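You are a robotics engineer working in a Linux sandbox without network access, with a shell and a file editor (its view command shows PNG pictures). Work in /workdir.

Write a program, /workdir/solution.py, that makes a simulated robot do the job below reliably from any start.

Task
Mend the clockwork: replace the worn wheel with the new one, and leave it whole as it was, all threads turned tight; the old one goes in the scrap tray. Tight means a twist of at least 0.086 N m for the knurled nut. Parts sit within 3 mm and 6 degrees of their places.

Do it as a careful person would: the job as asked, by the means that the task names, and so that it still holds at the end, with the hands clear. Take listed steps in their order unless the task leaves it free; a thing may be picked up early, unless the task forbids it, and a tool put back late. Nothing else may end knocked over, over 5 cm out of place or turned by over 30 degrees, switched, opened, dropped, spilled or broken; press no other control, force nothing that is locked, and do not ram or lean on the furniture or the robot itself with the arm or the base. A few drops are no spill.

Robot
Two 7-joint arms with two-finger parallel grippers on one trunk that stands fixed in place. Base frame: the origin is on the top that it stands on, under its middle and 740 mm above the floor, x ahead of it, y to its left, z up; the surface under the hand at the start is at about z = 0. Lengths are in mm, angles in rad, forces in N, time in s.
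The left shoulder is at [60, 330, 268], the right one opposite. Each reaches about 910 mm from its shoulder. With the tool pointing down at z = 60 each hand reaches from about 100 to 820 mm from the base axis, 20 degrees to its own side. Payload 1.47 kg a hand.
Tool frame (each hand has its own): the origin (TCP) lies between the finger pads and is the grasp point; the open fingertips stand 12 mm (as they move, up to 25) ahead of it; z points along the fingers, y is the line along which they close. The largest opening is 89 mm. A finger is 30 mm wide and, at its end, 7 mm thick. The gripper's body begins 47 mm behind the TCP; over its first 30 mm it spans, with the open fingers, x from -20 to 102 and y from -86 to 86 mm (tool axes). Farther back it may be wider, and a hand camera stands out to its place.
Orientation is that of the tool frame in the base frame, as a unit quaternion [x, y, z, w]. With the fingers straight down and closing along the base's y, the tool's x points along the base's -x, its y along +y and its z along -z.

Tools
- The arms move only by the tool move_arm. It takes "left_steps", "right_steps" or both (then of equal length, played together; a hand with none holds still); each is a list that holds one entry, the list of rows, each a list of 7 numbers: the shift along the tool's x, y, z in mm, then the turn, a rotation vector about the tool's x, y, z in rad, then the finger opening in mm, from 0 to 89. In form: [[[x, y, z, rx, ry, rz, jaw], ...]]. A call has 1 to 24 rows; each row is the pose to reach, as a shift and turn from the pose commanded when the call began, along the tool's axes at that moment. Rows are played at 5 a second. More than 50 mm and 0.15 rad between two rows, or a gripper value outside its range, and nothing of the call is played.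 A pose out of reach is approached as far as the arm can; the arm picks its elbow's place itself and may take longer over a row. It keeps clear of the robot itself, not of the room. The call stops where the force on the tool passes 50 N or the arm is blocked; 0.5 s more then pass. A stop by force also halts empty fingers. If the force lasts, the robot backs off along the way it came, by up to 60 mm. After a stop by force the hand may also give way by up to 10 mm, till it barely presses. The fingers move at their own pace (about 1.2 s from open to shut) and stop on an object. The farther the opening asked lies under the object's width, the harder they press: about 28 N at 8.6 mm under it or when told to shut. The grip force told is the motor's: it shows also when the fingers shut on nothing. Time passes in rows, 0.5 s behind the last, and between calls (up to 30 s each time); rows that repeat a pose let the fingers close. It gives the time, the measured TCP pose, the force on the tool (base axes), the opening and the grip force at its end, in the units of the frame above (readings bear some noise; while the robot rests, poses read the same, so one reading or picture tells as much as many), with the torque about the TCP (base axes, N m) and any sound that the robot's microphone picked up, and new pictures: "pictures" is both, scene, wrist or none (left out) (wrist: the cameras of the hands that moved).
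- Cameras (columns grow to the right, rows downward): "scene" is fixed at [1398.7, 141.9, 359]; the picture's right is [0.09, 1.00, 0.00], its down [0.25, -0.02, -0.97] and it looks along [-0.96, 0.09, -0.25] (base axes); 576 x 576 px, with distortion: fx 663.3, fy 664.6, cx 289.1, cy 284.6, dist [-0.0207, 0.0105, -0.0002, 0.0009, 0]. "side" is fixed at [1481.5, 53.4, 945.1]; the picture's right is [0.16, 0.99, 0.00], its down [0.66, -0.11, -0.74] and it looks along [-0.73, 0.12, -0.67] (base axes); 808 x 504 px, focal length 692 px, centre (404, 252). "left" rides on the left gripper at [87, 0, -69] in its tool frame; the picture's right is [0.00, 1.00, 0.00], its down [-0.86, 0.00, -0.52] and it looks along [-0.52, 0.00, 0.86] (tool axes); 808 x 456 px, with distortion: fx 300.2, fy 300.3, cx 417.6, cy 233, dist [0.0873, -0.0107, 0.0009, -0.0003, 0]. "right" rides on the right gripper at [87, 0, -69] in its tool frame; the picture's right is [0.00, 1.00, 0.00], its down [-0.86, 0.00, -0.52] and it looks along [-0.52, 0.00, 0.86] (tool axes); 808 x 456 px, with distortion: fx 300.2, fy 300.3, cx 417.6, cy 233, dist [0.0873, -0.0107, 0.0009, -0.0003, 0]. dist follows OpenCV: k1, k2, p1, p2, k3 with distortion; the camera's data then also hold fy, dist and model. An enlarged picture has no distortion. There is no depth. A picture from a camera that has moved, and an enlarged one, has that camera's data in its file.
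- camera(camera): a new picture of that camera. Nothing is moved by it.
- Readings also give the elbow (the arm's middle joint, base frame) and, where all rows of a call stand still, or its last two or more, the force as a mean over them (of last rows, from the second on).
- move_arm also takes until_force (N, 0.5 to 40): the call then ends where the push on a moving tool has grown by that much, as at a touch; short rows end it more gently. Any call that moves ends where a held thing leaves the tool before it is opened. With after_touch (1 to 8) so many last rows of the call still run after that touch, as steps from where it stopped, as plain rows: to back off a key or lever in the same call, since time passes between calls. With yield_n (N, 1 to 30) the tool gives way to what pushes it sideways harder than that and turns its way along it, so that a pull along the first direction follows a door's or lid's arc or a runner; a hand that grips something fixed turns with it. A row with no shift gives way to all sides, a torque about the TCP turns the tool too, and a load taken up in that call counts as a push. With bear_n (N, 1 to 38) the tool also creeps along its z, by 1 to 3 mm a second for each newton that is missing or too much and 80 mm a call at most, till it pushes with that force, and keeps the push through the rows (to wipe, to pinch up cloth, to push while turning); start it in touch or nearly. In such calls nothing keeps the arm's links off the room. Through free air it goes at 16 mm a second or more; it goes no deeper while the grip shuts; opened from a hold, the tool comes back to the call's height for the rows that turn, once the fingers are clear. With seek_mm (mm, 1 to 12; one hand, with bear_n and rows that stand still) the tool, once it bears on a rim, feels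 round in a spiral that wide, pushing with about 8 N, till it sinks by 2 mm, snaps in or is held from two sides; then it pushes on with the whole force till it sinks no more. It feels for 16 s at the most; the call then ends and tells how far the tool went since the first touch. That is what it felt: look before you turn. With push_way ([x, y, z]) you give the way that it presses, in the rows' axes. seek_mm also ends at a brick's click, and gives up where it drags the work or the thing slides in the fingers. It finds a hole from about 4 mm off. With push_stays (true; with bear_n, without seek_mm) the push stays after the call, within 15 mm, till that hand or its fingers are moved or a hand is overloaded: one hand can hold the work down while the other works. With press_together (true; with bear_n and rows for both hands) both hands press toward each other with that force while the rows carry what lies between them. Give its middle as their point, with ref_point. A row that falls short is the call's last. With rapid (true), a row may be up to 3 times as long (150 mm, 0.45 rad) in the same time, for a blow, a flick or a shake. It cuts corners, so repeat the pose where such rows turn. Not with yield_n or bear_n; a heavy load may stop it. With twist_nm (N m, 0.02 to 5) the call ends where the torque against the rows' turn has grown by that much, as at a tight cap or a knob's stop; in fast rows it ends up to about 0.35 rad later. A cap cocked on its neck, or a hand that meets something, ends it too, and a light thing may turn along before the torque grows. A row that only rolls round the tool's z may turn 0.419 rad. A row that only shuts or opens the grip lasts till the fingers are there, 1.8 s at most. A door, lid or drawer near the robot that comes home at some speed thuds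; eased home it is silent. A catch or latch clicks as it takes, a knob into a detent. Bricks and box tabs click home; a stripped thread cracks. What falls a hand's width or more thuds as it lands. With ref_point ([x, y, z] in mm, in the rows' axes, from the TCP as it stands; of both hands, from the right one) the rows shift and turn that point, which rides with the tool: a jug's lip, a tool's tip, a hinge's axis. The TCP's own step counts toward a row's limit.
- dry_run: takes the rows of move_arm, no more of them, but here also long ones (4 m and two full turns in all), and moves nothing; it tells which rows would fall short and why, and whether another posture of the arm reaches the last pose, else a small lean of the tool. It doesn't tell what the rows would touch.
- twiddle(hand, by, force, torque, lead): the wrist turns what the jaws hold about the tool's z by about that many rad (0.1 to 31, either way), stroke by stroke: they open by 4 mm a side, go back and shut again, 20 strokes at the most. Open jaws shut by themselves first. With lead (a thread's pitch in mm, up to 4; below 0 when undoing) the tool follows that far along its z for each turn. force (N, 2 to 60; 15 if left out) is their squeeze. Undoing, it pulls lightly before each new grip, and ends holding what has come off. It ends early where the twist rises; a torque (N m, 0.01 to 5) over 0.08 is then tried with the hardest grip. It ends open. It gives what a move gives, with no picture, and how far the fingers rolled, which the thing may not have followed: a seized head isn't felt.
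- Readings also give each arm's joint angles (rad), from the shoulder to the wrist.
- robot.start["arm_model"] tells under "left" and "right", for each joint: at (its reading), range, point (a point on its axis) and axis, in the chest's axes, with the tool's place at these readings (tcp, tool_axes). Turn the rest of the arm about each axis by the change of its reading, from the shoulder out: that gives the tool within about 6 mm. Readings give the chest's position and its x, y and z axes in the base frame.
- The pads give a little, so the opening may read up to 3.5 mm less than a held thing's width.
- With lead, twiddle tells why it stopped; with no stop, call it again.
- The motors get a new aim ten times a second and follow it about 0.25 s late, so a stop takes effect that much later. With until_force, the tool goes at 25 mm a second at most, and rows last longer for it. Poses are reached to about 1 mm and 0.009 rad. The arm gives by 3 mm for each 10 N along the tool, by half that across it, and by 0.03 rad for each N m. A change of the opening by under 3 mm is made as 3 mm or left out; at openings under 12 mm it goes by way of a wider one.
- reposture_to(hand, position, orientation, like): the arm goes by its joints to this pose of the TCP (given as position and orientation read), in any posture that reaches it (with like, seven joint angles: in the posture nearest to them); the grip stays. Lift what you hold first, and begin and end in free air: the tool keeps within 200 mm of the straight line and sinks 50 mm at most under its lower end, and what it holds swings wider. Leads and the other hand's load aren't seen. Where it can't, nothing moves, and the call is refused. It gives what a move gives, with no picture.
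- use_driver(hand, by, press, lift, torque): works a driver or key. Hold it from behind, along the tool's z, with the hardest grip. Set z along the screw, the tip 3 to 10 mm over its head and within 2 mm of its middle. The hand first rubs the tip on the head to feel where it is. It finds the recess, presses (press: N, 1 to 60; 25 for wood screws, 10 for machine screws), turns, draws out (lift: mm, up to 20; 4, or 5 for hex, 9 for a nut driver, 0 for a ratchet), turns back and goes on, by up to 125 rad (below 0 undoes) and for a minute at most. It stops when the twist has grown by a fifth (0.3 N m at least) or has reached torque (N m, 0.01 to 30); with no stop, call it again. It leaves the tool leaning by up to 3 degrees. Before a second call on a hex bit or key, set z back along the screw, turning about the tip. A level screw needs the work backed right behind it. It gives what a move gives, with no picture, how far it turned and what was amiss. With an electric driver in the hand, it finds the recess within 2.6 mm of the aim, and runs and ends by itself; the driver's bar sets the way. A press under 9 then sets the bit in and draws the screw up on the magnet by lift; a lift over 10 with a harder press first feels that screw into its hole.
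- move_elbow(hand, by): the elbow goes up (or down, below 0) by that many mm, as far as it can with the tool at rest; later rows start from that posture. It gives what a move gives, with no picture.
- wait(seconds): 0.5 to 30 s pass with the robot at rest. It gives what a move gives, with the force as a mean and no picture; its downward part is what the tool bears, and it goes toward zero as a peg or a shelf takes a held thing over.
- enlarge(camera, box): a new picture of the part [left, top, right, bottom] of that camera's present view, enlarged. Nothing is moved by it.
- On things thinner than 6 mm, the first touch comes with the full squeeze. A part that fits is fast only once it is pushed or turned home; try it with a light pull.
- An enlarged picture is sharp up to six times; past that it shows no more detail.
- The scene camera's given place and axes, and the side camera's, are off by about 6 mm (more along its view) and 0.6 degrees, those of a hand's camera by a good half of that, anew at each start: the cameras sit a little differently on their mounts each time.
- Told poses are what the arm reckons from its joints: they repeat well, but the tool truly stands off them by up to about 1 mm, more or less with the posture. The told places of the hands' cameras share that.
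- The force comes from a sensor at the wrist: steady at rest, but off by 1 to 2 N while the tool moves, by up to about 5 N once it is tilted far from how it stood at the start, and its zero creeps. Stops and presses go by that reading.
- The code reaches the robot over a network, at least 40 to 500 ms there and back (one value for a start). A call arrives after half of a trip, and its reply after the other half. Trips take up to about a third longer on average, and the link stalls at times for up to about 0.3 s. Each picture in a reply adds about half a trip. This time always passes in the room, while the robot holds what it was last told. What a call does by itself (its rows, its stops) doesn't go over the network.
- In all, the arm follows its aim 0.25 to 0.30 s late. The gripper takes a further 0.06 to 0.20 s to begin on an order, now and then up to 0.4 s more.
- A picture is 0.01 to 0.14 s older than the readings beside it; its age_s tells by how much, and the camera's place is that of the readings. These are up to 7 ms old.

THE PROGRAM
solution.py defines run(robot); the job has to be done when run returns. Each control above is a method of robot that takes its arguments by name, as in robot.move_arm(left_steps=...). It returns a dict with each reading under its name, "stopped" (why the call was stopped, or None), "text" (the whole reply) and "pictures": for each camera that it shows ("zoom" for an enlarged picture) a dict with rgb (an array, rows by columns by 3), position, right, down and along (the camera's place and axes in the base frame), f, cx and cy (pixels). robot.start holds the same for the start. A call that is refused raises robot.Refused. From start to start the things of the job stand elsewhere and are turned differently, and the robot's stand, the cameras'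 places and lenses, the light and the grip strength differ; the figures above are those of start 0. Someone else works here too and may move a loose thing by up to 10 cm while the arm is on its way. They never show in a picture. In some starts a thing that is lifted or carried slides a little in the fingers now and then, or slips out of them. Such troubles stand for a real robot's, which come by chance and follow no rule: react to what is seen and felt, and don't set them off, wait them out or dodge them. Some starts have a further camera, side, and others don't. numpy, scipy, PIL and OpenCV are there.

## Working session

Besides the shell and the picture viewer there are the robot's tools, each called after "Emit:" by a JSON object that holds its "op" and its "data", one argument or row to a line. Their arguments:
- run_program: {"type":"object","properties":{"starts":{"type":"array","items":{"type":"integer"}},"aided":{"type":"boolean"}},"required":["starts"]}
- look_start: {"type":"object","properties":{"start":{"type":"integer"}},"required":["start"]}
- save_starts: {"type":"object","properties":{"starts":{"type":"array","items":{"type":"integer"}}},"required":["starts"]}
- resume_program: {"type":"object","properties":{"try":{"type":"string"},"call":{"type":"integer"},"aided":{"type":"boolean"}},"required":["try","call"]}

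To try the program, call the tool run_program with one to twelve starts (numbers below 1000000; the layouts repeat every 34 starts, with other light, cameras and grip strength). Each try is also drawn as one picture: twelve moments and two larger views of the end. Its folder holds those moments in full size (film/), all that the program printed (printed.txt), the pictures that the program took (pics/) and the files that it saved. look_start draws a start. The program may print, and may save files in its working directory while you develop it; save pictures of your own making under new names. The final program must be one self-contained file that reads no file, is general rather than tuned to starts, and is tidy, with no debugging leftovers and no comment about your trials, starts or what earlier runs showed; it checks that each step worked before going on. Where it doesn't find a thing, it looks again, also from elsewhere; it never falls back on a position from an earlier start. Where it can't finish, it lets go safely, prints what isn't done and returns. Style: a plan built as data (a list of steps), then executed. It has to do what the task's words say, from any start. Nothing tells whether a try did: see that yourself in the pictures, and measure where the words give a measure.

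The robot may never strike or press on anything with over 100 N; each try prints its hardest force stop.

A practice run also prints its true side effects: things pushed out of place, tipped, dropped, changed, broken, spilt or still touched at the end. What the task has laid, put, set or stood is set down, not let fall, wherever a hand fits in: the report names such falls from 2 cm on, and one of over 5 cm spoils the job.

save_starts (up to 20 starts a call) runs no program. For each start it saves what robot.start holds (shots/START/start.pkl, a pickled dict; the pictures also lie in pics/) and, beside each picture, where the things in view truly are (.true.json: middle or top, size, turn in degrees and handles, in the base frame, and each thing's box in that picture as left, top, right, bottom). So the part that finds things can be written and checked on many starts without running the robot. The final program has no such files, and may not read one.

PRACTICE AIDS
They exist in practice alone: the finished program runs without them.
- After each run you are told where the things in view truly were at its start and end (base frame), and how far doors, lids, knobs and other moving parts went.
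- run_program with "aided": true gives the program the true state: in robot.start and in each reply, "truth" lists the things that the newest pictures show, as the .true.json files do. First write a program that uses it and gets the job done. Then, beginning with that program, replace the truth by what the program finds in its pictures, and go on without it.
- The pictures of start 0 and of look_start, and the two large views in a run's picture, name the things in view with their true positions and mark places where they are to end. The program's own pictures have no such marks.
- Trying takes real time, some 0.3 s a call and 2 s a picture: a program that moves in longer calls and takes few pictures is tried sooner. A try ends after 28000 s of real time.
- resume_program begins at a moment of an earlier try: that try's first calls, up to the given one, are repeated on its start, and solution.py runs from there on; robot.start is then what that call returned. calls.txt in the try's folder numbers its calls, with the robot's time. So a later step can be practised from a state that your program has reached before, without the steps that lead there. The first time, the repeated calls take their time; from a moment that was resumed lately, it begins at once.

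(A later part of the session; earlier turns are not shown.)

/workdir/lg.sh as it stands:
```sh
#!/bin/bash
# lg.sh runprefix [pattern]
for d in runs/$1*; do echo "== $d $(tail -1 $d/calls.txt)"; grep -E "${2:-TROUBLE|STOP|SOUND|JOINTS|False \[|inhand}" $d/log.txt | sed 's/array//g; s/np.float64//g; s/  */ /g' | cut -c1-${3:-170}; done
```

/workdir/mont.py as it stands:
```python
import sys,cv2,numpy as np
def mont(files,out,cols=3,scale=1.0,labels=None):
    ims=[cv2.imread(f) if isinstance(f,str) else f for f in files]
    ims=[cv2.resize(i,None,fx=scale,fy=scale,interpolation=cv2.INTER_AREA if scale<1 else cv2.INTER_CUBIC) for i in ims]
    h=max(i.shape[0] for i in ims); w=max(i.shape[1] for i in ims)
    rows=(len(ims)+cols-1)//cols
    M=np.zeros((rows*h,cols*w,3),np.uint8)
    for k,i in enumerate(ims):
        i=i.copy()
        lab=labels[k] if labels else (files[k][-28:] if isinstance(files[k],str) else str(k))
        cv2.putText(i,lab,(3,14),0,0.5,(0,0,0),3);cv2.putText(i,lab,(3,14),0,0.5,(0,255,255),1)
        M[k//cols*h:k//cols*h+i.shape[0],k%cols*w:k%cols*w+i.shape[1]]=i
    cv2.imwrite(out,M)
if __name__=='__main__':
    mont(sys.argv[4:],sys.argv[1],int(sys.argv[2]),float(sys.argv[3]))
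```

Emit:
{"op": "run_program", "data": {
  "starts": [260,261,264,240,244,238]
}}

```text
start 260: the program ran to its end; ended at 946 s after 462 calls; force stops 0; side effects: none; picture: runs/032_start260/film.png
truly, at the start (base frame, mm): barrel wheel middle [431.0, 212.0, 50.0], turned 45.0 degrees; six spoke wheel middle [457.0, 238.0, 53.0], turned 45.0 degrees; escape wheel middle [501.0, 282.0, 60.0], turned 45.0 degrees; new wheel middle [368.0, 110.0, 33.0], turned 173.0 degrees; movement bridge middle [463.0, 244.0, 85.0], turned 45.0 degrees; knurled nut middle [398.0, 179.0, 98.0], turned 45.0 degrees; knurled nut middle [528.0, 309.0, 98.0], turned 45.0 degrees; worn wheel middle [480.0, 261.0, 57.0], turned 45.0 degrees; scrap tray top [661.0, 258.0, 16.0], turned 45.0 degrees; clock leaflet middle [330.0, 376.0, 133.0], turned 45.0 degrees; clockwork middle [463.0, 244.0, 55.0], turned 45.0 degrees; green project board middle [506.0, 202.0, 16.0], turned 45.0 degrees; scrap tray middle [661.0, 258.0, 23.0], turned 45.0 degrees
truly, at the end (base frame, mm): barrel wheel middle [431.0, 212.0, 50.0], turned 45.0 degrees; six spoke wheel middle [457.0, 238.0, 53.0], turned 45.0 degrees; escape wheel middle [501.0, 282.0, 60.0], turned 45.0 degrees; new wheel middle [480.0, 261.0, 57.0], turned 173.0 degrees; movement bridge middle [464.0, 244.0, 84.0], turned 45.0 degrees; knurled nut middle [398.0, 179.0, 98.0], turned 81.0 degrees; knurled nut middle [528.0, 309.0, 98.0], turned 78.0 degrees; worn wheel middle [651.0, 257.0, 37.0], turned 0.0 degrees; scrap tray top [661.0, 258.0, 16.0], turned 45.0 degrees; clockwork middle [463.0, 244.0, 55.0], turned 45.0 degrees; green project board middle [506.0, 201.0, 16.0], turned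 45.0 degrees; scrap tray middle [661.0, 258.0, 23.0], turned 45.0 degrees; clock leaflet middle [330.0, 376.0, 133.0], turned 45.0 degrees
The clockwork is mended.

start 261: the program ran to its end; ended at 1015 s after 515 calls; force stops 0; side effects: none; picture: runs/032_start261/film.png
truly, at the start (base frame, mm): barrel wheel middle [502.0, 212.0, 50.0], turned 45.0 degrees; six spoke wheel middle [528.0, 238.0, 53.0], turned 45.0 degrees; escape wheel middle [572.0, 282.0, 60.0], turned 45.0 degrees; new wheel middle [587.0, 68.0, 33.0], turned -127.0 degrees; movement bridge middle [534.0, 244.0, 85.0], turned 45.0 degrees; knurled nut middle [469.0, 179.0, 98.0], turned 45.0 degrees; knurled nut middle [599.0, 309.0, 98.0], turned 45.0 degrees; worn wheel middle [551.0, 261.0, 57.0], turned 45.0 degrees; scrap tray top [732.0, 258.0, 16.0], turned 45.0 degrees; clock leaflet middle [308.0, 328.0, 133.0], turned 40.0 degrees; clockwork middle [534.0, 244.0, 55.0], turned 45.0 degrees; green project board middle [576.0, 202.0, 16.0], turned 45.0 degrees
truly, at the end (base frame, mm): barrel wheel middle [502.0, 212.0, 50.0], turned 45.0 degrees; six spoke wheel middle [527.0, 237.0, 53.0], turned 45.0 degrees; escape wheel middle [572.0, 282.0, 60.0], turned 45.0 degrees; new wheel middle [551.0, 261.0, 57.0], turned -127.0 degrees; movement bridge middle [368.0, -19.0, 12.0], turned 46.0 degrees; knurled nut middle [614.0, 135.0, 20.0], turned 98.0 degrees; knurled nut middle [657.0, 357.0, 20.0], turned 96.0 degrees; worn wheel middle [726.0, 257.0, 37.0], turned -1.0 degrees; scrap tray top [732.0, 258.0, 16.0], turned 45.0 degrees; clockwork middle [534.0, 244.0, 55.0], turned 45.0 degrees; green project board middle [576.0, 201.0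, 16.0], turned 45.0 degrees; scrap tray middle [732.0, 258.0, 23.0], turned 45.0 degrees; clock leaflet middle [309.0, 329.0, 133.0], turned 41.0 degrees
refit the bridge: the bridge has slid between the fingers
refit the bridge: it slipped out of the fingers
refit the bridge: the bridge is not to be found
refit the bridge: the bridge is not to be found
refit the bridge: the bridge does not stand where it stood
refit the bridge: the bridge is not to be found
refit the bridge: the bridge is not to be found
refit the bridge: the bridge is not to be found
refit the bridge: the bridge is not to be found
refit the bridge: the bridge is not to be found
Not done: refit the bridge; screw the far nut tight; screw the near nut tight; take the hand clear

start 264: the program ran to its end; ended at 894 s after 486 calls; force stops 0; side effects: none; picture: runs/032_start264/film.png
truly, at the start (base frame, mm): barrel wheel middle [431.0, 212.0, 50.0], turned 45.0 degrees; six spoke wheel middle [457.0, 238.0, 53.0], turned 45.0 degrees; escape wheel middle [501.0, 282.0, 60.0], turned 45.0 degrees; new wheel middle [371.0, 31.0, 33.0], turned -81.0 degrees; movement bridge middle [463.0, 244.0, 85.0], turned 45.0 degrees; knurled nut middle [398.0, 179.0, 98.0], turned 45.0 degrees; knurled nut middle [528.0, 309.0, 98.0], turned 45.0 degrees; worn wheel middle [480.0, 261.0, 57.0], turned 45.0 degrees; scrap tray top [661.0, 258.0, 16.0], turned 45.0 degrees; clock leaflet middle [343.0, 498.0, 133.0], turned 26.0 degrees; clockwork middle [463.0, 244.0, 55.0], turned 45.0 degrees; green project board middle [506.0, 202.0, 16.0], turned 45.0 degrees; scrap tray middle [661.0, 258.0, 23.0], turned 45.0 degrees
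truly, at the end (base frame, mm): barrel wheel middle [432.0, 212.0, 50.0], turned 45.0 degrees; six spoke wheel middle [457.0, 237.0, 53.0], turned 45.0 degrees; escape wheel middle [502.0, 282.0, 60.0], turned 45.0 degrees; new wheel middle [480.0, 261.0, 57.0], turned -82.0 degrees; movement bridge middle [463.0, 244.0, 84.0], turned 45.0 degrees; knurled nut middle [398.0, 179.0, 98.0], turned 73.0 degrees; knurled nut middle [528.0, 309.0, 98.0], turned 72.0 degrees; worn wheel middle [651.0, 257.0, 37.0], turned 0.0 degrees; scrap tray top [661.0, 258.0, 16.0], turned 45.0 degrees; clockwork middle [463.0, 244.0, 55.0], turned 45.0 degrees; green project board middle [506.0, 201.0, 16.0], turned 45.0 degrees; scrap tray middle [661.0, 258.0, 23.0], turned 45.0 degrees; clock leaflet middle [343.0, 498.0, 133.0], turned 26.0 degrees
refit the escape wheel: it slipped out of the fingers
The clockwork is mended.

start 240: the program ran to its end; ended at 879 s after 407 calls; force stops 0; side effects: none; picture: runs/032_start240/film.png
truly, at the start (base frame, mm): barrel wheel middle [537.0, 248.0, 50.0], turned 45.0 degrees; six spoke wheel middle [563.0, 273.0, 53.0], turned 45.0 degrees; escape wheel middle [607.0, 318.0, 60.0], turned 45.0 degrees; new wheel middle [470.0, 101.0, 33.0], turned -36.0 degrees; movement bridge middle [569.0, 279.0, 85.0], turned 45.0 degrees; knurled nut middle [504.0, 214.0, 98.0], turned 45.0 degrees; knurled nut middle [634.0, 344.0, 98.0], turned 45.0 degrees; worn wheel middle [586.0, 296.0, 57.0], turned 45.0 degrees; scrap tray top [767.0, 294.0, 16.0], turned 45.0 degrees; clock leaflet middle [358.0, 401.0, 133.0], turned 39.0 degrees; clockwork middle [569.0, 279.0, 55.0], turned 45.0 degrees; green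 project board middle [612.0, 237.0, 16.0], turned 45.0 degrees
truly, at the end (base frame, mm): barrel wheel middle [537.0, 247.0, 50.0], turned 45.0 degrees; six spoke wheel middle [563.0, 272.0, 53.0], turned 45.0 degrees; escape wheel middle [607.0, 317.0, 60.0], turned 45.0 degrees; new wheel middle [586.0, 296.0, 57.0], turned -36.0 degrees; movement bridge middle [570.0, 279.0, 84.0], turned 45.0 degrees; knurled nut middle [504.0, 214.0, 98.0], turned 76.0 degrees; knurled nut middle [634.0, 344.0, 98.0], turned 76.0 degrees; worn wheel middle [764.0, 293.0, 37.0], turned 1.0 degrees; scrap tray top [767.0, 293.0, 16.0], turned 45.0 degrees; clockwork middle [569.0, 279.0, 55.0], turned 45.0 degrees; green project board middle [612.0, 236.0, 16.0], turned 45.0 degrees; scrap tray middle [767.0, 293.0, 23.0], turned 45.0 degrees; clock leaflet middle [358.0, 401.0, 133.0], turned 39.0 degrees
The clockwork is mended.

start 244: the program ran to its end; ended at 978 s after 416 calls; force stops 0; side effects: none; picture: runs/032_start244/film.png
truly, at the start (base frame, mm): barrel wheel middle [502.0, 283.0, 50.0], turned 45.0 degrees; six spoke wheel middle [527.0, 308.0, 53.0], turned 45.0 degrees; escape wheel middle [572.0, 353.0, 60.0], turned 45.0 degrees; new wheel middle [411.0, 192.0, 33.0], turned -129.0 degrees; movement bridge middle [534.0, 315.0, 85.0], turned 45.0 degrees; knurled nut middle [469.0, 250.0, 98.0], turned 45.0 degrees; knurled nut middle [599.0, 380.0, 98.0], turned 45.0 degrees; worn wheel middle [551.0, 332.0, 57.0], turned 45.0 degrees; scrap tray top [732.0, 329.0, 16.0], turned 45.0 degrees; clock leaflet middle [327.0, 489.0, 133.0], turned 44.0 degrees; clockwork middle [534.0, 315.0, 55.0], turned 45.0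 degrees; green project board middle [576.0, 272.0, 16.0], turned 45.0 degrees
truly, at the end (base frame, mm): barrel wheel middle [503.0, 282.0, 50.0], turned 45.0 degrees; six spoke wheel middle [528.0, 308.0, 53.0], turned 45.0 degrees; escape wheel middle [573.0, 352.0, 60.0], turned 45.0 degrees; new wheel middle [552.0, 331.0, 57.0], turned -129.0 degrees; movement bridge middle [535.0, 314.0, 84.0], turned 45.0 degrees; knurled nut middle [470.0, 249.0, 98.0], turned 75.0 degrees; knurled nut middle [599.0, 380.0, 98.0], turned 77.0 degrees; worn wheel middle [722.0, 327.0, 37.0], turned 0.0 degrees; scrap tray top [732.0, 329.0, 16.0], turned 45.0 degrees; clockwork middle [534.0, 314.0, 55.0], turned 45.0 degrees; green project board middle [577.0, 272.0, 16.0], turned 45.0 degrees; scrap tray middle [732.0, 329.0, 23.0], turned 45.0 degrees; clock leaflet middle [327.0, 489.0, 133.0], turned 44.0 degrees
The clockwork is mended.

start 238: the program ran to its end; ended at 542 s after 259 calls; force stops 0; side effects: none; picture: runs/032_start238/film.png
truly, at the start (base frame, mm): barrel wheel middle [573.0, 212.0, 50.0], turned 45.0 degrees; six spoke wheel middle [598.0, 238.0, 53.0], turned 45.0 degrees; escape wheel middle [643.0, 282.0, 60.0], turned 45.0 degrees; new wheel middle [518.0, -35.0, 21.0], turned -85.0 degrees; movement bridge middle [605.0, 244.0, 85.0], turned 45.0 degrees; knurled nut middle [539.0, 179.0, 98.0], turned 45.0 degrees; knurled nut middle [670.0, 309.0, 98.0], turned 45.0 degrees; worn wheel middle [621.0, 261.0, 57.0], turned 45.0 degrees; scrap tray top [803.0, 258.0, 16.0], turned 45.0 degrees; clock leaflet middle [479.0, 473.0, 133.0], turned 34.0 degrees; green project board middle [647.0, 202.0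, 16.0], turned 45.0 degrees; clockwork middle [605.0, 244.0, 55.0], turned 45.0 degrees
truly, at the end (base frame, mm): barrel wheel middle [573.0, 212.0, 50.0], turned 45.0 degrees; six spoke wheel middle [598.0, 238.0, 53.0], turned 45.0 degrees; escape wheel middle [643.0, 282.0, 60.0], turned 45.0 degrees; new wheel middle [518.0, -35.0, 21.0], turned -85.0 degrees; movement bridge middle [605.0, 244.0, 85.0], turned 45.0 degrees; knurled nut middle [631.0, 82.0, 20.0], turned 97.0 degrees; knurled nut middle [719.0, 261.0, 20.0], turned -9.0 degrees; worn wheel middle [622.0, 261.0, 57.0], turned 45.0 degrees; scrap tray top [803.0, 258.0, 16.0], turned 45.0 degrees; clockwork middle [605.0, 244.0, 55.0], turned 45.0 degrees; green project board middle [647.0, 202.0, 16.0], turned 45.0 degrees; scrap tray middle [803.0, 258.0, 23.0], turned 45.0 degrees; clock leaflet middle [479.0, 473.0, 133.0], turned 34.0 degrees
unscrew the far nut: it slipped out of the fingers
unscrew the far nut: the fingers met something on their way to the far nut
unscrew the far nut: the fingers met something on their way to the far nut
unscrew the far nut: the fingers met something on their way to the far nut
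unscrew the far nut: the fingers met something on their way to the far nut
unscrew the far nut: the fingers met something on their way to the far nut
unscrew the far nut: the fingers met something on their way to the far nut
unscrew the far nut: the fingers met something on their way to the far nut
unscrew the far nut: the fingers met something on their way to the far nut
unscrew the far nut: the fingers met something on their way to the far nut
Not done: unscrew the far nut; lift off the bridge; lift off the escape wheel; put the worn wheel in the scrap tray; fit the new wheel; refit the escape wheel; refit the bridge; screw the far nut tight; screw the near nut tight; take the hand clear
```

```bash
cd /workdir && ./lg.sh 032 "" 200; for d in runs/032_*; do grep -c ELBOW $d/log.txt; done; grep -h ELBOW runs/032_start260/log.txt | head -40
```

```text
== runs/032_start238 259 542.3 s move_arm
 88 194.4 JOINTS [-0.169, 0.597, 0.262, 1.555, -0.173, 1.018, -2.042] [669.6 308.6 118.4]
 90 201.2 JOINTS [-0.173, 0.593, 0.262, 1.56, -0.171, 1.012, -2.042] [669.5 308.8 118.9]
 92 207.8 JOINTS [-0.173, 0.595, 0.262, 1.552, -0.169, 1.021, -2.04] [669.9 308.8 119.8]
 94 214.6 JOINTS [-0.175, 0.588, 0.264, 1.564, -0.171, 1.009, -2.044] [669.6 308.5 119.8]
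 96 221.1 JOINTS [-0.171, 0.592, 0.262, 1.559, -0.173, 1.014, -2.04] [669.7 308.7 120.2]
 98 227.8 JOINTS [-0.173, 0.592, 0.264, 1.557, -0.171, 1.016, -2.04] [670. 309.1 120.2]
 100 234.3 JOINTS [-0.175, 0.592, 0.264, 1.559, -0.169, 1.014, -2.044] [670.1 309.4 120.3]
 102 241.1 JOINTS [-0.169, 0.592, 0.258, 1.553, -0.171, 1.023, -2.039] [669.8 309. 121.7]
 104 247.4 JOINTS [-0.164, 0.586, 0.255, 1.56, -0.169, 1.014, -2.044] [669.6 308.8 121.8]
 108 256.3 JOINTS [-0.192, 0.59, 0.288, 1.562, -0.188, 1.016, -2.026] [669.4 308.6 121.8]
 112 265.4 JOINTS [-0.213, 0.595, 0.314, 1.557, -0.202, 1.021, -2.028] [669.8 309.1 122.2]
 116 273.9 JOINTS [-0.223, 0.602, 0.33, 1.546, -0.218, 1.033, -2.016] [670.4 309.6 122.6]
 120 282.9 JOINTS [-0.237, 0.599, 0.346, 1.553, -0.223, 1.028, -2.014] [669.7 308.8 123.2]
 124 287.3 STOP stopped in row 7 (left hand): the held thing left the tool; the commanded pose is now the measured one
 124 290.2 TROUBLE unscrew the far nut: it slipped out of the fingers p [714.7 264.2 117.1] e [0. 0. 0.] F [0.5 0.4 0.3] Tz -0.01 w 13.2
 139 316.0 TROUBLE unscrew the far nut: the fingers met something on their way to the far nut p [729. 259.8 56.1] e [ 0.64 -0.78 0. ] F [0.2 0.1 1. ] Tz 0.01 w 45.2
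 153 342.4 TROUBLE unscrew the far nut: the fingers met something on their way to the far nut p [728.9 259.7 56. ] e [ 0.46 -0.86 0. ] F [0.2 0. 1. ] Tz 0.01 w 45.2
 169 373.4 TROUBLE unscrew the far nut: the fingers met something on their way to the far nut p [728.4 260.4 55.9] e [-0.05 -0.08 0. ] F [0.2 0.2 1.2] Tz 0.02 w 45.2
 183 398.5 TROUBLE unscrew the far nut: the fingers met something on their way to the far nut p [728.7 260.6 56.2] e [0.4 0.23 0. ] F [ 0.7 -0.1 1.2] Tz 0.01 w 45.2
 197 424.6 TROUBLE unscrew the far nut: the fingers met something on their way to the far nut p [728.7 260.6 56.1] e [0.1 0.17 0. ] F [0.1 0.4 1.2] Tz 0.01 w 45.2
 213 455.7 TROUBLE unscrew the far nut: the fingers met something on their way to the far nut p [728.6 260.4 55.9] e [ 0.1 -0.1 0. ] F [-0.3 0.3 1.5] Tz 0.03 w 45.2
 227 480.9 TROUBLE unscrew the far nut: the fingers met something on their way to the far nut p [729.1 260.2 56.2] e [ 0.77 -0.3 0. ] F [0.3 0.4 1. ] Tz 0.02 w 45.2
 241 506.9 TROUBLE unscrew the far nut: the fingers met something on their way to the far nut p [728.8 260.2 56.1] e [ 0.21 -0.26 0. ] F [0.3 0.5 0.8] Tz 0.0 w 45.2
 257 537.8 TROUBLE unscrew the far nut: the fingers met something on their way to the far nut p [728.9 260.3 56. ] e [ 0.41 -0.3 0. ] F [0.3 0.6 0.8] Tz 0.02 w 45.2
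 257 537.8 TROUBLE Not done: unscrew the far nut; lift off the bridge; lift off the escape wheel; put the worn wheel in the scrap tray; fit the new wheel; refit the escape wheel; refit the bridge; scr
== runs/032_start240 407 879.1 s reposture_to
 53 126.7 JOINTS [0.089, 0.113, 0.168, 2.234, -0.028, 0.799, -1.906] [504.3 214.5 122. ]
 57 135.5 JOINTS [0.073, 0.112, 0.185, 2.236, -0.026, 0.799, -1.909] [503.9 213.9 122.4]
 61 144.5 JOINTS [0.061, 0.11, 0.195, 2.238, -0.026, 0.796, -1.911] [503.9 214.1 122.7]
 65 153.6 JOINTS [0.052, 0.108, 0.204, 2.239, -0.026, 0.796, -1.913] [504. 214.3 122.9]
 86 195.9 JOINTS [-0.065, 0.456, 0.047, 1.758, -0.026, 0.925, -2.189] [633.7 344.2 118.6]
 88 202.3 JOINTS [-0.033, 0.456, 0.01, 1.756, -0.005, 0.927, -2.204] [633.5 343.8 119. ]
 90 209.2 JOINTS [-0.04, 0.454, 0.019, 1.756, -0.009, 0.929, -2.201] [633.4 344.1 119.5]
 92 216.0 JOINTS [-0.035, 0.454, 0.014, 1.754, -0.01, 0.93, -2.197] [633.7 343.9 120.1]
 94 222.6 JOINTS [-0.04, 0.456, 0.019, 1.751, -0.016, 0.934, -2.197] [633.9 344.6 120.2]
 96 229.4 JOINTS [-0.049, 0.454, 0.03, 1.754, -0.021, 0.93, -2.189] [633.8 344.5 120.4]
 98 236.3 JOINTS [-0.052, 0.452, 0.035, 1.754, -0.024, 0.932, -2.192] [633.8 344.1 121.4]
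 100 243.2 JOINTS [-0.066, 0.454, 0.049, 1.752, -0.031, 0.934, -2.182] [633.8 344.3 121.6]
 102 250.0 JOINTS [-0.072, 0.45, 0.054, 1.754, -0.03, 0.932, -2.189] [633.7 343.9 122.2]
 106 259.2 JOINTS [-0.042, 0.452, 0.021, 1.751, -0.014, 0.935, -2.199] [633.8 344.1 122.7]
 110 268.5 JOINTS [-0.052, 0.452, 0.031, 1.752, -0.016, 0.935, -2.199] [633.8 344. 121.9]
 114 277.1 JOINTS [-0.089, 0.456, 0.075, 1.744, -0.042, 0.944, -2.18] [633.9 344. 122.5]
 118 286.3 JOINTS [-0.093, 0.452, 0.08, 1.752, -0.045, 0.935, -2.178] [633.5 343.9 122.7]
 314 625.0 JOINTS [-0.038, 0.452, 0.016, 1.749, -0.01, 0.935, -2.201] [634.3 344.5 122.4]
 316 631.8 JOINTS [-0.047, 0.454, 0.026, 1.747, -0.016, 0.937, -2.201] [634.4 344.6 122.2]
 318 639.4 JOINTS [-0.047, 0.454, 0.026, 1.747, -0.017, 0.939, -2.196] [634.2 344.3 122.1]
 320 646.3 JOINTS [-0.052, 0.456, 0.031, 1.747, -0.016, 0.939, -2.197] [634.3 344.4 121.9]
 322 653.5 JOINTS [-0.056, 0.457, 0.037, 1.745, -0.021, 0.939, -2.199] [634.4 344.5 121.6]
 324 660.8 JOINTS [-0.058, 0.457, 0.038, 1.747, -0.023, 0.937, -2.197] [634.5 344.4 121. ]
 326 667.5 JOINTS [-0.058, 0.461, 0.037, 1.744, -0.019, 0.939, -2.196] [634.2 344.1 120. ]
 328 674.3 JOINTS [-0.056, 0.456, 0.038, 1.752, -0.028, 0.929, -2.19] [634.4 344.6 120. ]
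 330 682.3 JOINTS [-0.066, 0.459, 0.049, 1.749, -0.026, 0.934, -2.189] [634.1 344.1 119.7]
 332 689.6 JOINTS [-0.066, 0.463, 0.047, 1.744, -0.024, 0.939, -2.194] [634.4 344.3 118.6]
 334 696.6 JOINTS [-0.065, 0.459, 0.049, 1.751, -0.033, 0.93, -2.192] [634.5 344.4 118.7]
 336 703.6 JOINTS [-0.065, 0.461, 0.045, 1.751, -0.024, 0.93, -2.189] [634.2 344.1 118.1]
 338 710.3 JOINTS [0.007, 0.463, -0.035, 1.749, 0.019, 0.932, -1.51] [634.2 343. 117.9]
 340 716.6 JOINTS [-0.117, 0.459, 0.106, 1.756, -0.065, 0.923, -2.159] [634.1 344.3 117.9]
 341 718.1 JOINTS [-0.119, 0.464, 0.106, 1.747, -0.061, 0.937, -2.164] [633.9 345.2 117.8]
 342 719.7 JOINTS [-0.122, 0.419, 0.113, 1.709, -0.056, 1.019, -2.169] [633.5 345.1 152.7]
== runs/032_start244 416 978.1 s move_arm
 84 210.4 JOINTS [-0.119, 0.356, 0.03, 1.909, -0.014, 0.874, -2.264] [598.5 379.2 118.4]
 86 217.6 JOINTS [-0.096, 0.36, 0.003, 1.902, -0.002, 0.88, -2.274] [598.9 379.7 118.5]
 88 224.8 JOINTS [-0.126, 0.358, 0.038, 1.902, -0.019, 0.883, -2.262] [598.7 379.4 119.1]
 90 232.0 JOINTS [-0.112, 0.36, 0.023, 1.899, -0.012, 0.887, -2.267] [599.1 379.9 119.4]
 92 239.1 JOINTS [-0.094, 0.356, 0.003, 1.901, -0.007, 0.885, -2.272] [599.3 380.2 120.5]
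 94 246.0 JOINTS [-0.122, 0.356, 0.035, 1.902, -0.021, 0.885, -2.26] [598.9 379.4 120.6]
 96 253.0 JOINTS [-0.106, 0.356, 0.017, 1.901, -0.01, 0.885, -2.265] [598.8 379.7 120.5]
 98 260.7 JOINTS [-0.127, 0.353, 0.04, 1.902, -0.021, 0.887, -2.258] [598.9 379.6 121.6]
 100 267.9 JOINTS [-0.112, 0.356, 0.023, 1.892, -0.012, 0.901, -2.265] [598.8 379.7 122.9]
 104 278.6 JOINTS [-0.14, 0.356, 0.051, 1.897, -0.019, 0.892, -2.262] [599.1 379.8 121.9]
 108 288.4 JOINTS [-0.154, 0.353, 0.068, 1.902, -0.033, 0.887, -2.25] [598.9 379.9 122.6]
 112 298.2 JOINTS [-0.168, 0.353, 0.082, 1.901, -0.04, 0.887, -2.248] [599. 380. 122.4]
 116 308.2 JOINTS [-0.178, 0.354, 0.096, 1.897, -0.042, 0.895, -2.248] [598.9 379.1 123.1]
 321 698.5 JOINTS [-0.199, 0.354, 0.119, 1.897, -0.058, 0.895, -2.234] [598.8 379.7 123.4]
 323 705.6 JOINTS [-0.208, 0.351, 0.126, 1.906, -0.056, 0.885, -2.238] [598.7 379.6 123.3]
 325 713.4 JOINTS [-0.208, 0.354, 0.129, 1.899, -0.065, 0.89, -2.231] [599. 380. 122.5]
 327 720.1 JOINTS [-0.209, 0.356, 0.131, 1.897, -0.061, 0.894, -2.231] [598.8 379.7 122.6]
 329 727.4 JOINTS [-0.213, 0.354, 0.133, 1.902, -0.065, 0.887, -2.227] [599. 380. 122.]
 331 735.0 JOINTS [-0.208, 0.358, 0.127, 1.899, -0.058, 0.892, -2.238] [598.7 379.8 121.6]
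 333 742.3 JOINTS [-0.206, 0.356, 0.126, 1.901, -0.059, 0.887, -2.234] [599. 380.2 121.5]
 335 749.4 JOINTS [-0.206, 0.356, 0.124, 1.904, -0.058, 0.883, -2.234] [599.1 380. 121.3]
 337 756.5 JOINTS [-0.202, 0.356, 0.12, 1.908, -0.058, 0.876, -2.238] [599.3 380.3 120. ]
 339 763.6 JOINTS [-0.206, 0.36, 0.126, 1.902, -0.058, 0.885, -2.239] [598.6 379.3 119.8]
 341 770.8 JOINTS [-0.211, 0.36, 0.129, 1.902, -0.056, 0.883, -2.236] [599. 380.1 119.7]
 343 778.4 JOINTS [-0.209, 0.363, 0.129, 1.899, -0.061, 0.885, -2.232] [599.1 380. 119.2]
 345 785.5 JOINTS [-0.119, 0.36, 0.03, 1.901, -0.016, 0.881, -1.585] [599.1 379.3 118.7]
 347 792.5 JOINTS [-0.243, 0.361, 0.164, 1.902, -0.073, 0.881, -2.222] [599.3 380.4 119.2]
 348 793.8 JOINTS [-0.243, 0.361, 0.162, 1.904, -0.073, 0.88, -2.222] [599.3 380.4 119.2]
 349 795.6 JOINTS [-0.248, 0.312, 0.169, 1.868, -0.061, 0.965, -2.231] [598.8 380.3 153.8]
 350 797.1 JOINTS [0.005, 0.309, -0.108, 1.866, 0.042, 0.965, -2.302] [598.8 380. 154. ]
== runs/032_start260 462 946.1 s move_arm
 113 275.0 JOINTS [0.019, 0.136, 0.026, 2.201, -0.005, 0.803, -2.142] [528.3 308.9 122.8]
 136 322.5 JOINTS [0.915, 0.096, 0.178, 2.531, -0.031, 0.518, 1.901] [239.3 -18.5 48.3]
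 302 591.7 JOINTS [0.915, -0.14, 0.182, 2.463, 0.031, 0.815, 1.852] [239. -18.2 141.1]
 352 674.5 JOINTS [0.03, 0.136, 0.012, 2.201, 0.002, 0.805, -2.145] [527.9 309.6 122.9]
 356 689.1 JOINTS [0.049, 0.136, -0.003, 2.203, 0.0, 0.803, -2.15] [527.7 309.3 122.4]
 358 695.7 JOINTS [0.009, 0.138, 0.037, 2.201, -0.009, 0.805, -2.136] [527.8 309. 121.8]
 362 708.9 JOINTS [0.017, 0.138, 0.028, 2.203, -0.007, 0.799, -2.138] [527.9 309.2 121.3]
 366 722.6 JOINTS [0.019, 0.138, 0.026, 2.204, -0.005, 0.798, -2.143] [528. 309.4 121. ]
 370 735.9 JOINTS [0.017, 0.141, 0.028, 2.206, -0.009, 0.792, -2.136] [528.2 309.4 119.7]
 376 755.8 JOINTS [-0.019, 0.145, 0.061, 2.204, -0.01, 0.792, -2.14] [528.4 310. 118.7]
 377 757.2 JOINTS [-0.019, 0.145, 0.061, 2.204, -0.01, 0.792, -2.14] [528.4 310. 118.6]
 378 758.8 JOINTS [-0.021, 0.084, 0.063, 2.168, -0.005, 0.888, -2.143] [527.6 310. 153.6]
== runs/032_start261 515 1014.5 s move_arm
 43 103.9 JOINTS [0.188, 0.044, 0.164, 2.323, -0.007, 0.777, -1.826] [468.9 179.2 121. ]
 45 110.9 JOINTS [0.176, 0.042, 0.178, 2.323, -0.007, 0.778, -1.824] [468.3 178.6 122. ]
 49 120.3 JOINTS [0.166, 0.042, 0.188, 2.323, -0.007, 0.778, -1.824] [468.1 178.2 122.1]
 53 129.6 JOINTS [0.157, 0.042, 0.197, 2.323, -0.009, 0.778, -1.82] [468.7 179. 122. ]
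 57 138.7 JOINTS [0.155, 0.04, 0.199, 2.323, -0.005, 0.782, -1.827] [468.5 178.8 122.7]
 61 147.8 JOINTS [0.15, 0.04, 0.202, 2.323, -0.005, 0.78, -1.824] [468.7 178.9 122.9]
 92 227.3 JOINTS [0.026, 0.347, 0.014, 1.915, -0.009, 0.878, -2.138] [598.6 309. 121. ]
 94 234.0 JOINTS [0.03, 0.347, 0.012, 1.915, -0.009, 0.878, -2.135] [598.4 308.5 120.6]
 96 241.0 JOINTS [0.028, 0.346, 0.014, 1.916, -0.012, 0.874, -2.129] [598.4 308.4 120.9]
 98 247.7 JOINTS [0.031, 0.344, 0.01, 1.915, -0.009, 0.878, -2.133] [598.4 308.4 121.7]
 102 256.9 JOINTS [-0.002, 0.346, 0.045, 1.911, -0.024, 0.885, -2.128] [598.3 308.1 122. ]
 106 266.2 JOINTS [-0.026, 0.346, 0.072, 1.913, -0.035, 0.881, -2.121] [598.5 308.5 122.5]
 110 275.7 JOINTS [-0.045, 0.344, 0.093, 1.913, -0.042, 0.883, -2.115] [598.8 308.9 123.1]
 114 285.1 JOINTS [-0.058, 0.346, 0.105, 1.911, -0.049, 0.883, -2.11] [598.9 309. 122.9]
 268 568.8 TROUBLE refit the bridge: the bridge has slid between the fingers p [534. 243.4 138. ] e [ 0.23 -0.51 0. ] F [-0.1 0.3 -1.8] Tz 0.0 w 19.9
 270 575.0 STOP stopped in row 7 (left hand): the held thing left the tool; the commanded pose is now the measured one
 270 576.9 TROUBLE refit the bridge: it slipped out of the fingers p [347.7 -37. 54.5] e [0. 0. 0.] F [0.1 0.2 0.1] Tz 0.01 w 8.4
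 285 601.1 pinpoint bridge False [367.53 -18.78 11. ]
 292 614.3 pinpoint bridge False [368.19 -18.18 11. ]
 299 627.8 pinpoint bridge False [367.24 -18.94 11. ]
 299 627.8 TROUBLE refit the bridge: the bridge is not to be found p [365.8 -20.5 65.4] e [-0.26 0.4 -0.48] F [0. 0.5 0.3] Tz 0.0 w 30.4
 314 652.6 pinpoint bridge False [367.67 -18.83 11. ]
 321 665.9 pinpoint bridge False [367.81 -18.76 11. ]
 328 679.2 pinpoint bridge False [367.01 -18.96 11. ]
 328 679.2 TROUBLE refit the bridge: the bridge is not to be found p [366.6 -20.5 66.2] e [0.32 0.33 0.16] F [-0.2 0.1 0. ] Tz 0.0 w 30.4
 343 703.8 pinpoint bridge False [367.31 -18.64 11. ]
 350 717.2 pinpoint bridge False [367.56 -18.4 11. ]
 368 750.7 pinpoint bridge False [365.36 -21.56 11. ]
 368 750.7 TROUBLE refit the bridge: the bridge does not stand where it stood p [366.4 -20.1 65.9] e [ 0.12 0.38 -0.08] F [0.2 0.2 0.2] Tz 0.0 w 30.4
 383 775.6 pinpoint bridge False [367.97 -18.72 11. ]
 390 788.8 pinpoint bridge False [367.61 -18.6 11. ]
 397 802.2 pinpoint bridge False [367.44 -18.88 11. ]
 397 802.2 TROUBLE refit the bridge: the bridge is not to be found p [366.9 -20.6 65.5] e [ 0.56 0.27 -0.4 ] F [0.3 0. 0.2] Tz 0.0 w 30.4
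 412 826.8 pinpoint bridge False [367.69 -18.82 11. ]
 419 840.2 pinpoint bridge False [367.92 -18.6 11. ]
 426 853.6 pinpoint bridge False [367.17 -19.09 11. ]
 426 853.6 TROUBLE refit the bridge: the bridge is not to be found p [366.3 -20.5 65.8] e [ 0.2 0.41 -0.16] F [0.3 0.2 0.6] Tz -0.01 w 30.4
 441 878.5 pinpoint bridge False [367.5 -18.9 11. ]
 448 891.7 pinpoint bridge False [367.91 -18.12 11. ]
 455 905.0 pinpoint bridge False [367.58 -19.05 11. ]
 455 905.0 TROUBLE refit the bridge: the bridge is not to be found p [366.1 -20.7 66. ] e [-0.04 0.08 0. ] F [0.8 0.3 0.9] Tz 0.0 w 30.4
 470 929.8 pinpoint bridge False [367.72 -19.16 11. ]
 477 943.2 pinpoint bridge False [367.98 -18.57 11. ]
 484 956.8 pinpoint bridge False [367.2 -18.86 11. ]
 484 956.8 TROUBLE refit the bridge: the bridge is not to be found p [366.3 -20.4 65.7] e [ 0.26 0.32 -0.24] F [0.3 0.1 0.9] Tz -0.01 w 30.4
 499 981.5 pinpoint bridge False [367.77 -18.65 11. ]
 506 994.8 pinpoint bridge False [367.78 -18.6 11. ]
 513 1008.1 pinpoint bridge False [367.43 -18.67 11. ]
 513 1008.1 TROUBLE refit the bridge: the bridge is not to be found p [365.6 -20.4 66.1] e [-0.4 0.38 0.08] F [0.4 0.2 0.7] Tz -0.01 w 30.4
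 513 1008.1 TROUBLE Not done: refit the bridge; screw the far nut tight; screw the near nut tight; take the hand clear p [365.6 -20.4 66.1] e [-0.4 0.38 0.08] F [0.4 0.2 0.7] Tz -0.01 w 30.4
== runs/032_start264 486 893.8 s move_arm
 115 263.0 JOINTS [0.016, 0.136, 0.028, 2.203, 0.0, 0.803, -2.143] [527.8 309.1 122.8]
 137 303.4 JOINTS [0.037, 0.634, -0.15, 1.621, 0.112, 0.895, -0.81] [663.7 382.8 72.8]
 138 304.7 JOINTS [-0.03, 0.635, -0.131, 1.52, 0.093, 0.991, -0.974] [674.8 411. 103.7]
 139 306.1 JOINTS [-0.038, 0.716, -0.119, 1.555, 0.101, 0.878, -0.979] [674.3 411.9 48.9]
 140 310.7 JOINTS [-0.042, 0.75, -0.113, 1.557, 0.103, 0.841, -0.979] [674.4 411.5 28.8]
 141 311.7 JOINTS [-0.042, 0.75, -0.113, 1.557, 0.103, 0.841, -0.979] [674.6 411.5 29. ]
 142 313.2 JOINTS [-0.04, 0.691, -0.115, 1.546, 0.094, 0.908, -0.974] [674.6 411.8 63.7]
 202 409.6 JOINTS [0.62, -0.068, 0.162, 2.3, 0.014, 0.909, 1.553] [362.2 29.3 168.1]
 274 496.3 STOP stopped in row 9 (left hand): the held thing left the tool; the commanded pose is now the measured one
 274 498.6 TROUBLE refit the escape wheel: it slipped out of the fingers p [526.1 253.8 161.3] e [0. 0. 0.] F [ 0.4 0.1 -0.1] Tz -0.01 w 2.3
 338 589.1 JOINTS [-0.07, 0.588, -0.082, 1.477, 0.054, 1.082, -0.955] [674.4 411.7 142.3]
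 386 658.0 JOINTS [0.038, 0.136, 0.005, 2.201, 0.002, 0.799, -2.145] [528.7 309. 122.5]
 390 670.8 JOINTS [0.047, 0.14, -0.002, 2.203, 0.0, 0.798, -2.142] [528.2 308.7 121.1]
 396 690.6 JOINTS [0.024, 0.138, 0.024, 2.206, -0.01, 0.794, -2.133] [528.1 308.4 120.9]
 400 704.3 JOINTS [0.017, 0.141, 0.03, 2.206, -0.009, 0.792, -2.133] [527.9 308.1 119.8]
 404 716.9 JOINTS [0.016, 0.143, 0.033, 2.204, -0.009, 0.794, -2.136] [528.2 308.3 118.9]
 410 735.8 JOINTS [-0.019, 0.147, 0.065, 2.203, -0.012, 0.791, -2.128] [528.6 309.3 117.9]
 411 737.0 JOINTS [-0.017, 0.147, 0.063, 2.203, -0.012, 0.791, -2.128] [528.6 309.3 117.9]
 412 738.5 JOINTS [-0.021, 0.086, 0.065, 2.166, -0.007, 0.89, -2.131] [527.8 309.5 153.5]
16
28
26
75
35
76
   3    8.3   ELBOW [-0.27 -0.37 -0.05] [ 0.57  0.1  -0.21] [ 0.1 -0.6 -0.1] dt 4.8 
  66  154.7   ELBOW [ 0.52  0.26 -0.  ] [ 0.81  0.27 -0.31] [ 0.63  0.5  -0.12] dt 1.4 
 123  297.3   ELBOW [0.34 0.06 0.04] [ 0.65  0.06 -0.28] [0.68 0.57 0.1 ] dt 1.3 
 137  323.7   ELBOW [0.92 0.1  0.18] [1.06 0.09 0.04] [0.05 0.19 0.02] dt 1.2 
 138  325.0   ELBOW [1.06 0.09 0.04] [ 1.28  0.1  -0.18] [ 0.05  0.19 -0.08] dt 1.3 
 143  338.5   ELBOW [ 1.06  0.07 -0.71] [ 0.85  0.06 -0.48] [0.14 0.24 0.14] dt 1.4 
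 146  345.2   ELBOW [ 0.68 -0.06 -0.51] [ 0.68 -0.06 -0.51] [-0.   -0.32 -0.18] dt 1.2 
 147  346.4   ELBOW [ 0.68 -0.06 -0.51] [ 0.68 -0.06 -0.51] [-0.   -0.32 -0.18] dt 1.2 
 148  347.7   ELBOW [ 0.68 -0.06 -0.51] [ 0.68 -0.06 -0.51] [-0.   -0.32 -0.18] dt 1.3 
 149  349.0   ELBOW [ 0.68 -0.06 -0.51] [ 0.68 -0.06 -0.51] [-0.   -0.32 -0.18] dt 1.3 
 150  350.2   ELBOW [ 0.68 -0.06 -0.51] [ 0.68 -0.06 -0.51] [-0.   -0.32 -0.18] dt 1.2 
 151  351.5   ELBOW [ 0.68 -0.06 -0.51] [ 0.68 -0.06 -0.51] [-0.   -0.32 -0.18] dt 1.3 
 152  352.8   ELBOW [ 0.68 -0.06 -0.51] [ 0.68 -0.06 -0.51] [-0.   -0.32 -0.18] dt 1.3 
 153  354.0   ELBOW [ 0.68 -0.06 -0.51] [ 0.68 -0.06 -0.51] [-0.   -0.32 -0.18] dt 1.2 
 154  355.3   ELBOW [ 0.68 -0.06 -0.51] [ 0.68 -0.06 -0.51] [-0.   -0.32 -0.18] dt 1.3 
 155  356.6   ELBOW [ 0.68 -0.06 -0.51] [ 0.68 -0.06 -0.51] [-0.   -0.32 -0.18] dt 1.3 
 158  359.9   ELBOW [ 0.64  0.04 -0.54] [ 0.65  0.04 -0.54] [-0.01  0.17 -0.14] dt 1.3 
 159  361.2   ELBOW [ 0.65  0.04 -0.54] [ 0.65  0.04 -0.54] [-0.01  0.17 -0.14] dt 1.3 
 160  362.5   ELBOW [ 0.65  0.04 -0.54] [ 0.65  0.04 -0.54] [-0.01  0.17 -0.14] dt 1.3 
 161  363.8   ELBOW [ 0.65  0.04 -0.54] [ 0.65  0.04 -0.54] [-0.01  0.17 -0.14] dt 1.3 
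 162  365.1   ELBOW [ 0.65  0.04 -0.54] [ 0.65  0.04 -0.54] [-0.01  0.17 -0.14] dt 1.3 
 163  366.4   ELBOW [ 0.65  0.04 -0.54] [ 0.65  0.04 -0.54] [-0.01  0.17 -0.14] dt 1.3 
 164  367.7   ELBOW [ 0.65  0.04 -0.54] [ 0.65  0.04 -0.54] [-0.01  0.17 -0.14] dt 1.3 
 165  369.0   ELBOW [ 0.65  0.04 -0.54] [ 0.65  0.04 -0.54] [-0.01  0.17 -0.14] dt 1.3 
 166  370.3   ELBOW [ 0.65  0.04 -0.54] [ 0.65  0.04 -0.54] [-0.01  0.17 -0.14] dt 1.3 
 167  371.6   ELBOW [ 0.65  0.04 -0.54] [ 0.65  0.04 -0.54] [-0.01  0.17 -0.14] dt 1.3 
 169  374.1   ELBOW [ 0.64  0.04 -0.54] [ 0.64  0.04 -0.54] [-0.47  0.19 -0.22] dt 1.3 
 170  375.4   ELBOW [ 0.64  0.04 -0.54] [ 0.64  0.04 -0.54] [-0.47  0.19 -0.22] dt 1.3 
 171  376.7   ELBOW [ 0.64  0.04 -0.54] [ 0.64  0.04 -0.54] [-0.47  0.19 -0.22] dt 1.3 
 172  378.0   ELBOW [ 0.64  0.04 -0.54] [ 0.64  0.04 -0.54] [-0.47  0.19 -0.22] dt 1.3 
 173  379.3   ELBOW [ 0.64  0.04 -0.54] [ 0.64  0.04 -0.54] [-0.47  0.19 -0.22] dt 1.3 
 174  380.6   ELBOW [ 0.64  0.04 -0.54] [ 0.64  0.04 -0.54] [-0.47  0.19 -0.22] dt 1.3 
 175  381.9   ELBOW [ 0.64  0.04 -0.54] [ 0.64  0.04 -0.54] [-0.47  0.19 -0.22] dt 1.3 
 176  383.2   ELBOW [ 0.64  0.04 -0.54] [ 0.64  0.04 -0.54] [-0.47  0.19 -0.22] dt 1.3 
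 177  384.5   ELBOW [ 0.64  0.04 -0.54] [ 0.64  0.04 -0.54] [-0.47  0.19 -0.22] dt 1.3 
 178  385.8   ELBOW [ 0.64  0.04 -0.54] [ 0.64  0.04 -0.54] [-0.47  0.19 -0.22] dt 1.3 
 181  388.7   ELBOW [ 0.64  0.06 -0.54] [ 0.41  0.05 -0.3 ] [-0.16 -0.11  0.26] dt 1.3 
 195  418.0   ELBOW [ 0.42  0.05 -0.04] [ 0.42  0.05 -0.04] [-0.06 -0.42 -0.14] dt 1.2 
 196  419.3   ELBOW [ 0.42  0.05 -0.04] [ 0.42  0.05 -0.04] [-0.06 -0.42 -0.14] dt 1.3 
 197  420.6   ELBOW [ 0.42  0.05 -0.04] [ 0.42  0.05 -0.04] [-0.06 -0.42 -0.14] dt 1.3 
```

```bash
cd /workdir && sed -n '/ 12[0-4] /,/ 153 /p' runs/032_start238/log.txt | grep -v "JOINTS\|ELBOW" | cut -c1-220 | head -30;  grep -A22 "bridge has slid" runs/032_start261/log.txt | cut -c1-250; ls runs/032_start238/pics | grep png | sed -n '18,32p' | tr '\n' ' '; ls runs/032_start261/pics | grep png | awk -F_ '$1>340 && $1<400' | tr '\n' ' '
```

```text
 121  285.4   roll False yaw 45 p [669.9 309.  123.4] e [ 0.16 -0.1  -0.01] F [0.4 0.1 0.8] Tz -0.01 w 23.1 c [ 92.41   0.01 123.41]
 122  287.3   feel to 129.4 False p [670.  309.5 129.6] e [0.26 0.4  0.19] F [0.6 0.3 0.1] Tz 0.01 w 23.1
 123  287.3    rings 0.94
 123  287.3   sight (array([ 91.87,  -0.  , 117.1 ]), array([-0.98, -0.13,  0.  ]), 45.2)
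 123  287.3   hold far nut [-0.93  0.13 12.5 ] tilt [-0.26  0.02]
 123  287.3  PIN far nut [91.81 -0.45] [91.36 -0.25]
 123  287.3   handiest 0 of 150 [  -7.1  -132.74   40.54]
 123  287.3   way far nut 92,0,111 92,-29,110 92,-59,94 87,-86,54 60,-99,44 33,-112,35 6,-126,26 -7,-132,31
 124  287.3 STOP stopped in row 7 (left hand): the held thing left the tool; the commanded pose is now the measured one
 124  290.2 TROUBLE unscrew the far nut: it slipped out of the fingers p [714.7 264.2 117.1] e [0. 0. 0.] F [0.5 0.4 0.3] Tz -0.01 w 13.2
 127  294.2  clock [604.48 243.83] 45.12
 129  296.4    rings 0.57
 129  296.4   sight None
 129  296.4  onpin far nut None
 132  302.1   strays True [(array([-161., -122.]), array([24., 23.]))]
 132  302.1   places far nut [array([ 95.38, -69.1 ])]
 134  307.6    rings 0.90
 134  307.6    rings 0.52
 134  307.6   rest (array([ 92.75, -69.73,  18.25]), -45, -90)
 134  307.6   handiest 0 of 2 [ 99.1  -76.11  35.25]
 137  312.2    rings 0.90
 137  312.2    rings 0.45
 137  312.2   rest (array([ 92.92, -69.59,  18.25]), -45, -90)
 139  316.0   feel to 40.0 True p [729.  259.8  56.1] e [ 0.64 -0.78  0.  ] F [0.2 0.1 1. ] Tz 0.01 w 45.2
 139  316.0 TROUBLE unscrew the far nut: the fingers met something on their way to the far nut p [729.  259.8  56.1] e [ 0.64 -0.78  0.  ] F [0.2 0.1 1. ] Tz 0.01 w 45.2
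 142  320.5  clock [604.57 243.68] 45.05
 144  322.6    rings 0.58
 144  322.6   sight None
 144  322.6  onpin far nut None
 146  326.9   strays True [(array([-160., -123.]), array([24., 24.]))]
 268  568.8 TROUBLE refit the bridge: the bridge has slid between the fingers p [534.  243.4 138. ] e [ 0.23 -0.51  0.  ] F [-0.1  0.3 -1.8] Tz 0.0 w 19.9
 268  568.8   handiest 0 of 11 [-344.5   -67.25   29.12]
 268  568.8   way bridge 0,0,110 0,-29,111 0,-58,94 -6,-81,54 -35,-80,75 -65,-79,76 -94,-77,75 -123,-76,75 -153,-75,75 -182,-74,75 -212,-72,75 -241,-71,75 -270,-70,75 -300,-69,25 -329,-67,25 -344,-67,20
 270  575.0 STOP stopped in row 7 (left hand): the held thing left the tool; the commanded pose is now the measured one
 270  576.9 TROUBLE refit the bridge: it slipped out of the fingers p [347.7 -37.   54.5] e [0. 0. 0.] F [0.1 0.2 0.1] Tz 0.01 w 8.4
 273  583.4   ELBOW [ 0.73  0.2  -0.61] [ 0.44  0.17 -0.3 ] [ 0.03 -0.07  0.16] dt 1.4 
 274  583.4  clock [533.78 243.91] 44.88
 276  585.5   sight None
 276  585.5  onpin bridge None
 278  591.3   ELBOW [ 0.41  0.31 -0.09] [ 0.56  0.32 -0.28] [ 0.2  -0.06 -0.24] dt 1.3 
 279  591.3   strays True [(array([-301.,  -60.]), array([111.,  33.])), (array([-161., -122.]), array([23., 23.])), (array([-206., -179.]), array([12., 12.]))]
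 279  591.3   places bridge [array([-303.17,  -68.8 ])]
 281  597.9   ELBOW [ 0.95  0.09 -0.1 ] [ 1.11  0.1  -0.27] [0.2  0.44 0.06] dt 1.2 
 283  599.2   sight (array([-305.78,  -69.35,   11.  ]), array([-2.62, -0.55,  0.  ]), 45.9)
 285  601.1   sight (array([-307.32,  -69.11,   11.  ]), array([-1.54,  0.25,  0.  ]), 46.0)
 285  601.1  pinpoint bridge False [367.53 -18.78  11.  ]
 287  605.8   strays True [(array([-300.,  -60.]), array([110.,  35.])), (array([-158., -121.]), array([23., 24.])), (array([-206., -179.]), array([13., 13.])), (array([ 287., -244.]), array([35., 33.])), (array([-495., -258.]), array([47., 19.]))]
 287  605.8   places bridge [array([-302.28,  -68.85])]
 290  612.4   sight (array([-305.65,  -69.39,   11.  ]), array([-3.37, -0.54,  0.  ]), 45.9)
 292  614.3   sight (array([-306.88,  -69.18,   11.  ]), array([-1.24,  0.21,  0.  ]), 46.0)
 292  614.3  pinpoint bridge False [368.19 -18.18  11.  ]
 294  619.1   strays True [(array([-299.,  -69.]), array([111.,  34.])), (array([-161., -122.]), array([23., 24.])), (array([-206., -179.]), array([12., 12.]))]
 294  619.1   places bridge [array([-303.49,  -68.72])]
101_left.png 105_left.png 107_zoom.png 111_zoom.png 154_zoom.png 159_left.png 161_zoom.png 164_left.png 167_zoom.png 170_zoom.png 175_left.png 177_zoom.png 180_left.png 182_zoom.png 185_zoom.png 342_zoom.png 344_zoom.png 348_left.png 350_zoom.png 353_left.png 357_zoom.png 359_zoom.png 361_left.png 365_zoom.png 367_zoom.png 369_left.png 372_zoom.png 374_zoom.png 378_left.png 380_zoom.png 384_left.png 388_zoom.png 390_zoom.png 392_left.png 395_zoom.png 397_zoom.png 399_left.png 
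```

```bash
cd /workdir && python3 mont.py v/a.png 3 0.75 runs/032_start238/pics/{164_left,167_zoom,170_zoom}.png runs/032_start261/pics/{353_left,357_zoom,359_zoom}.png
```

```text
(no output)
```

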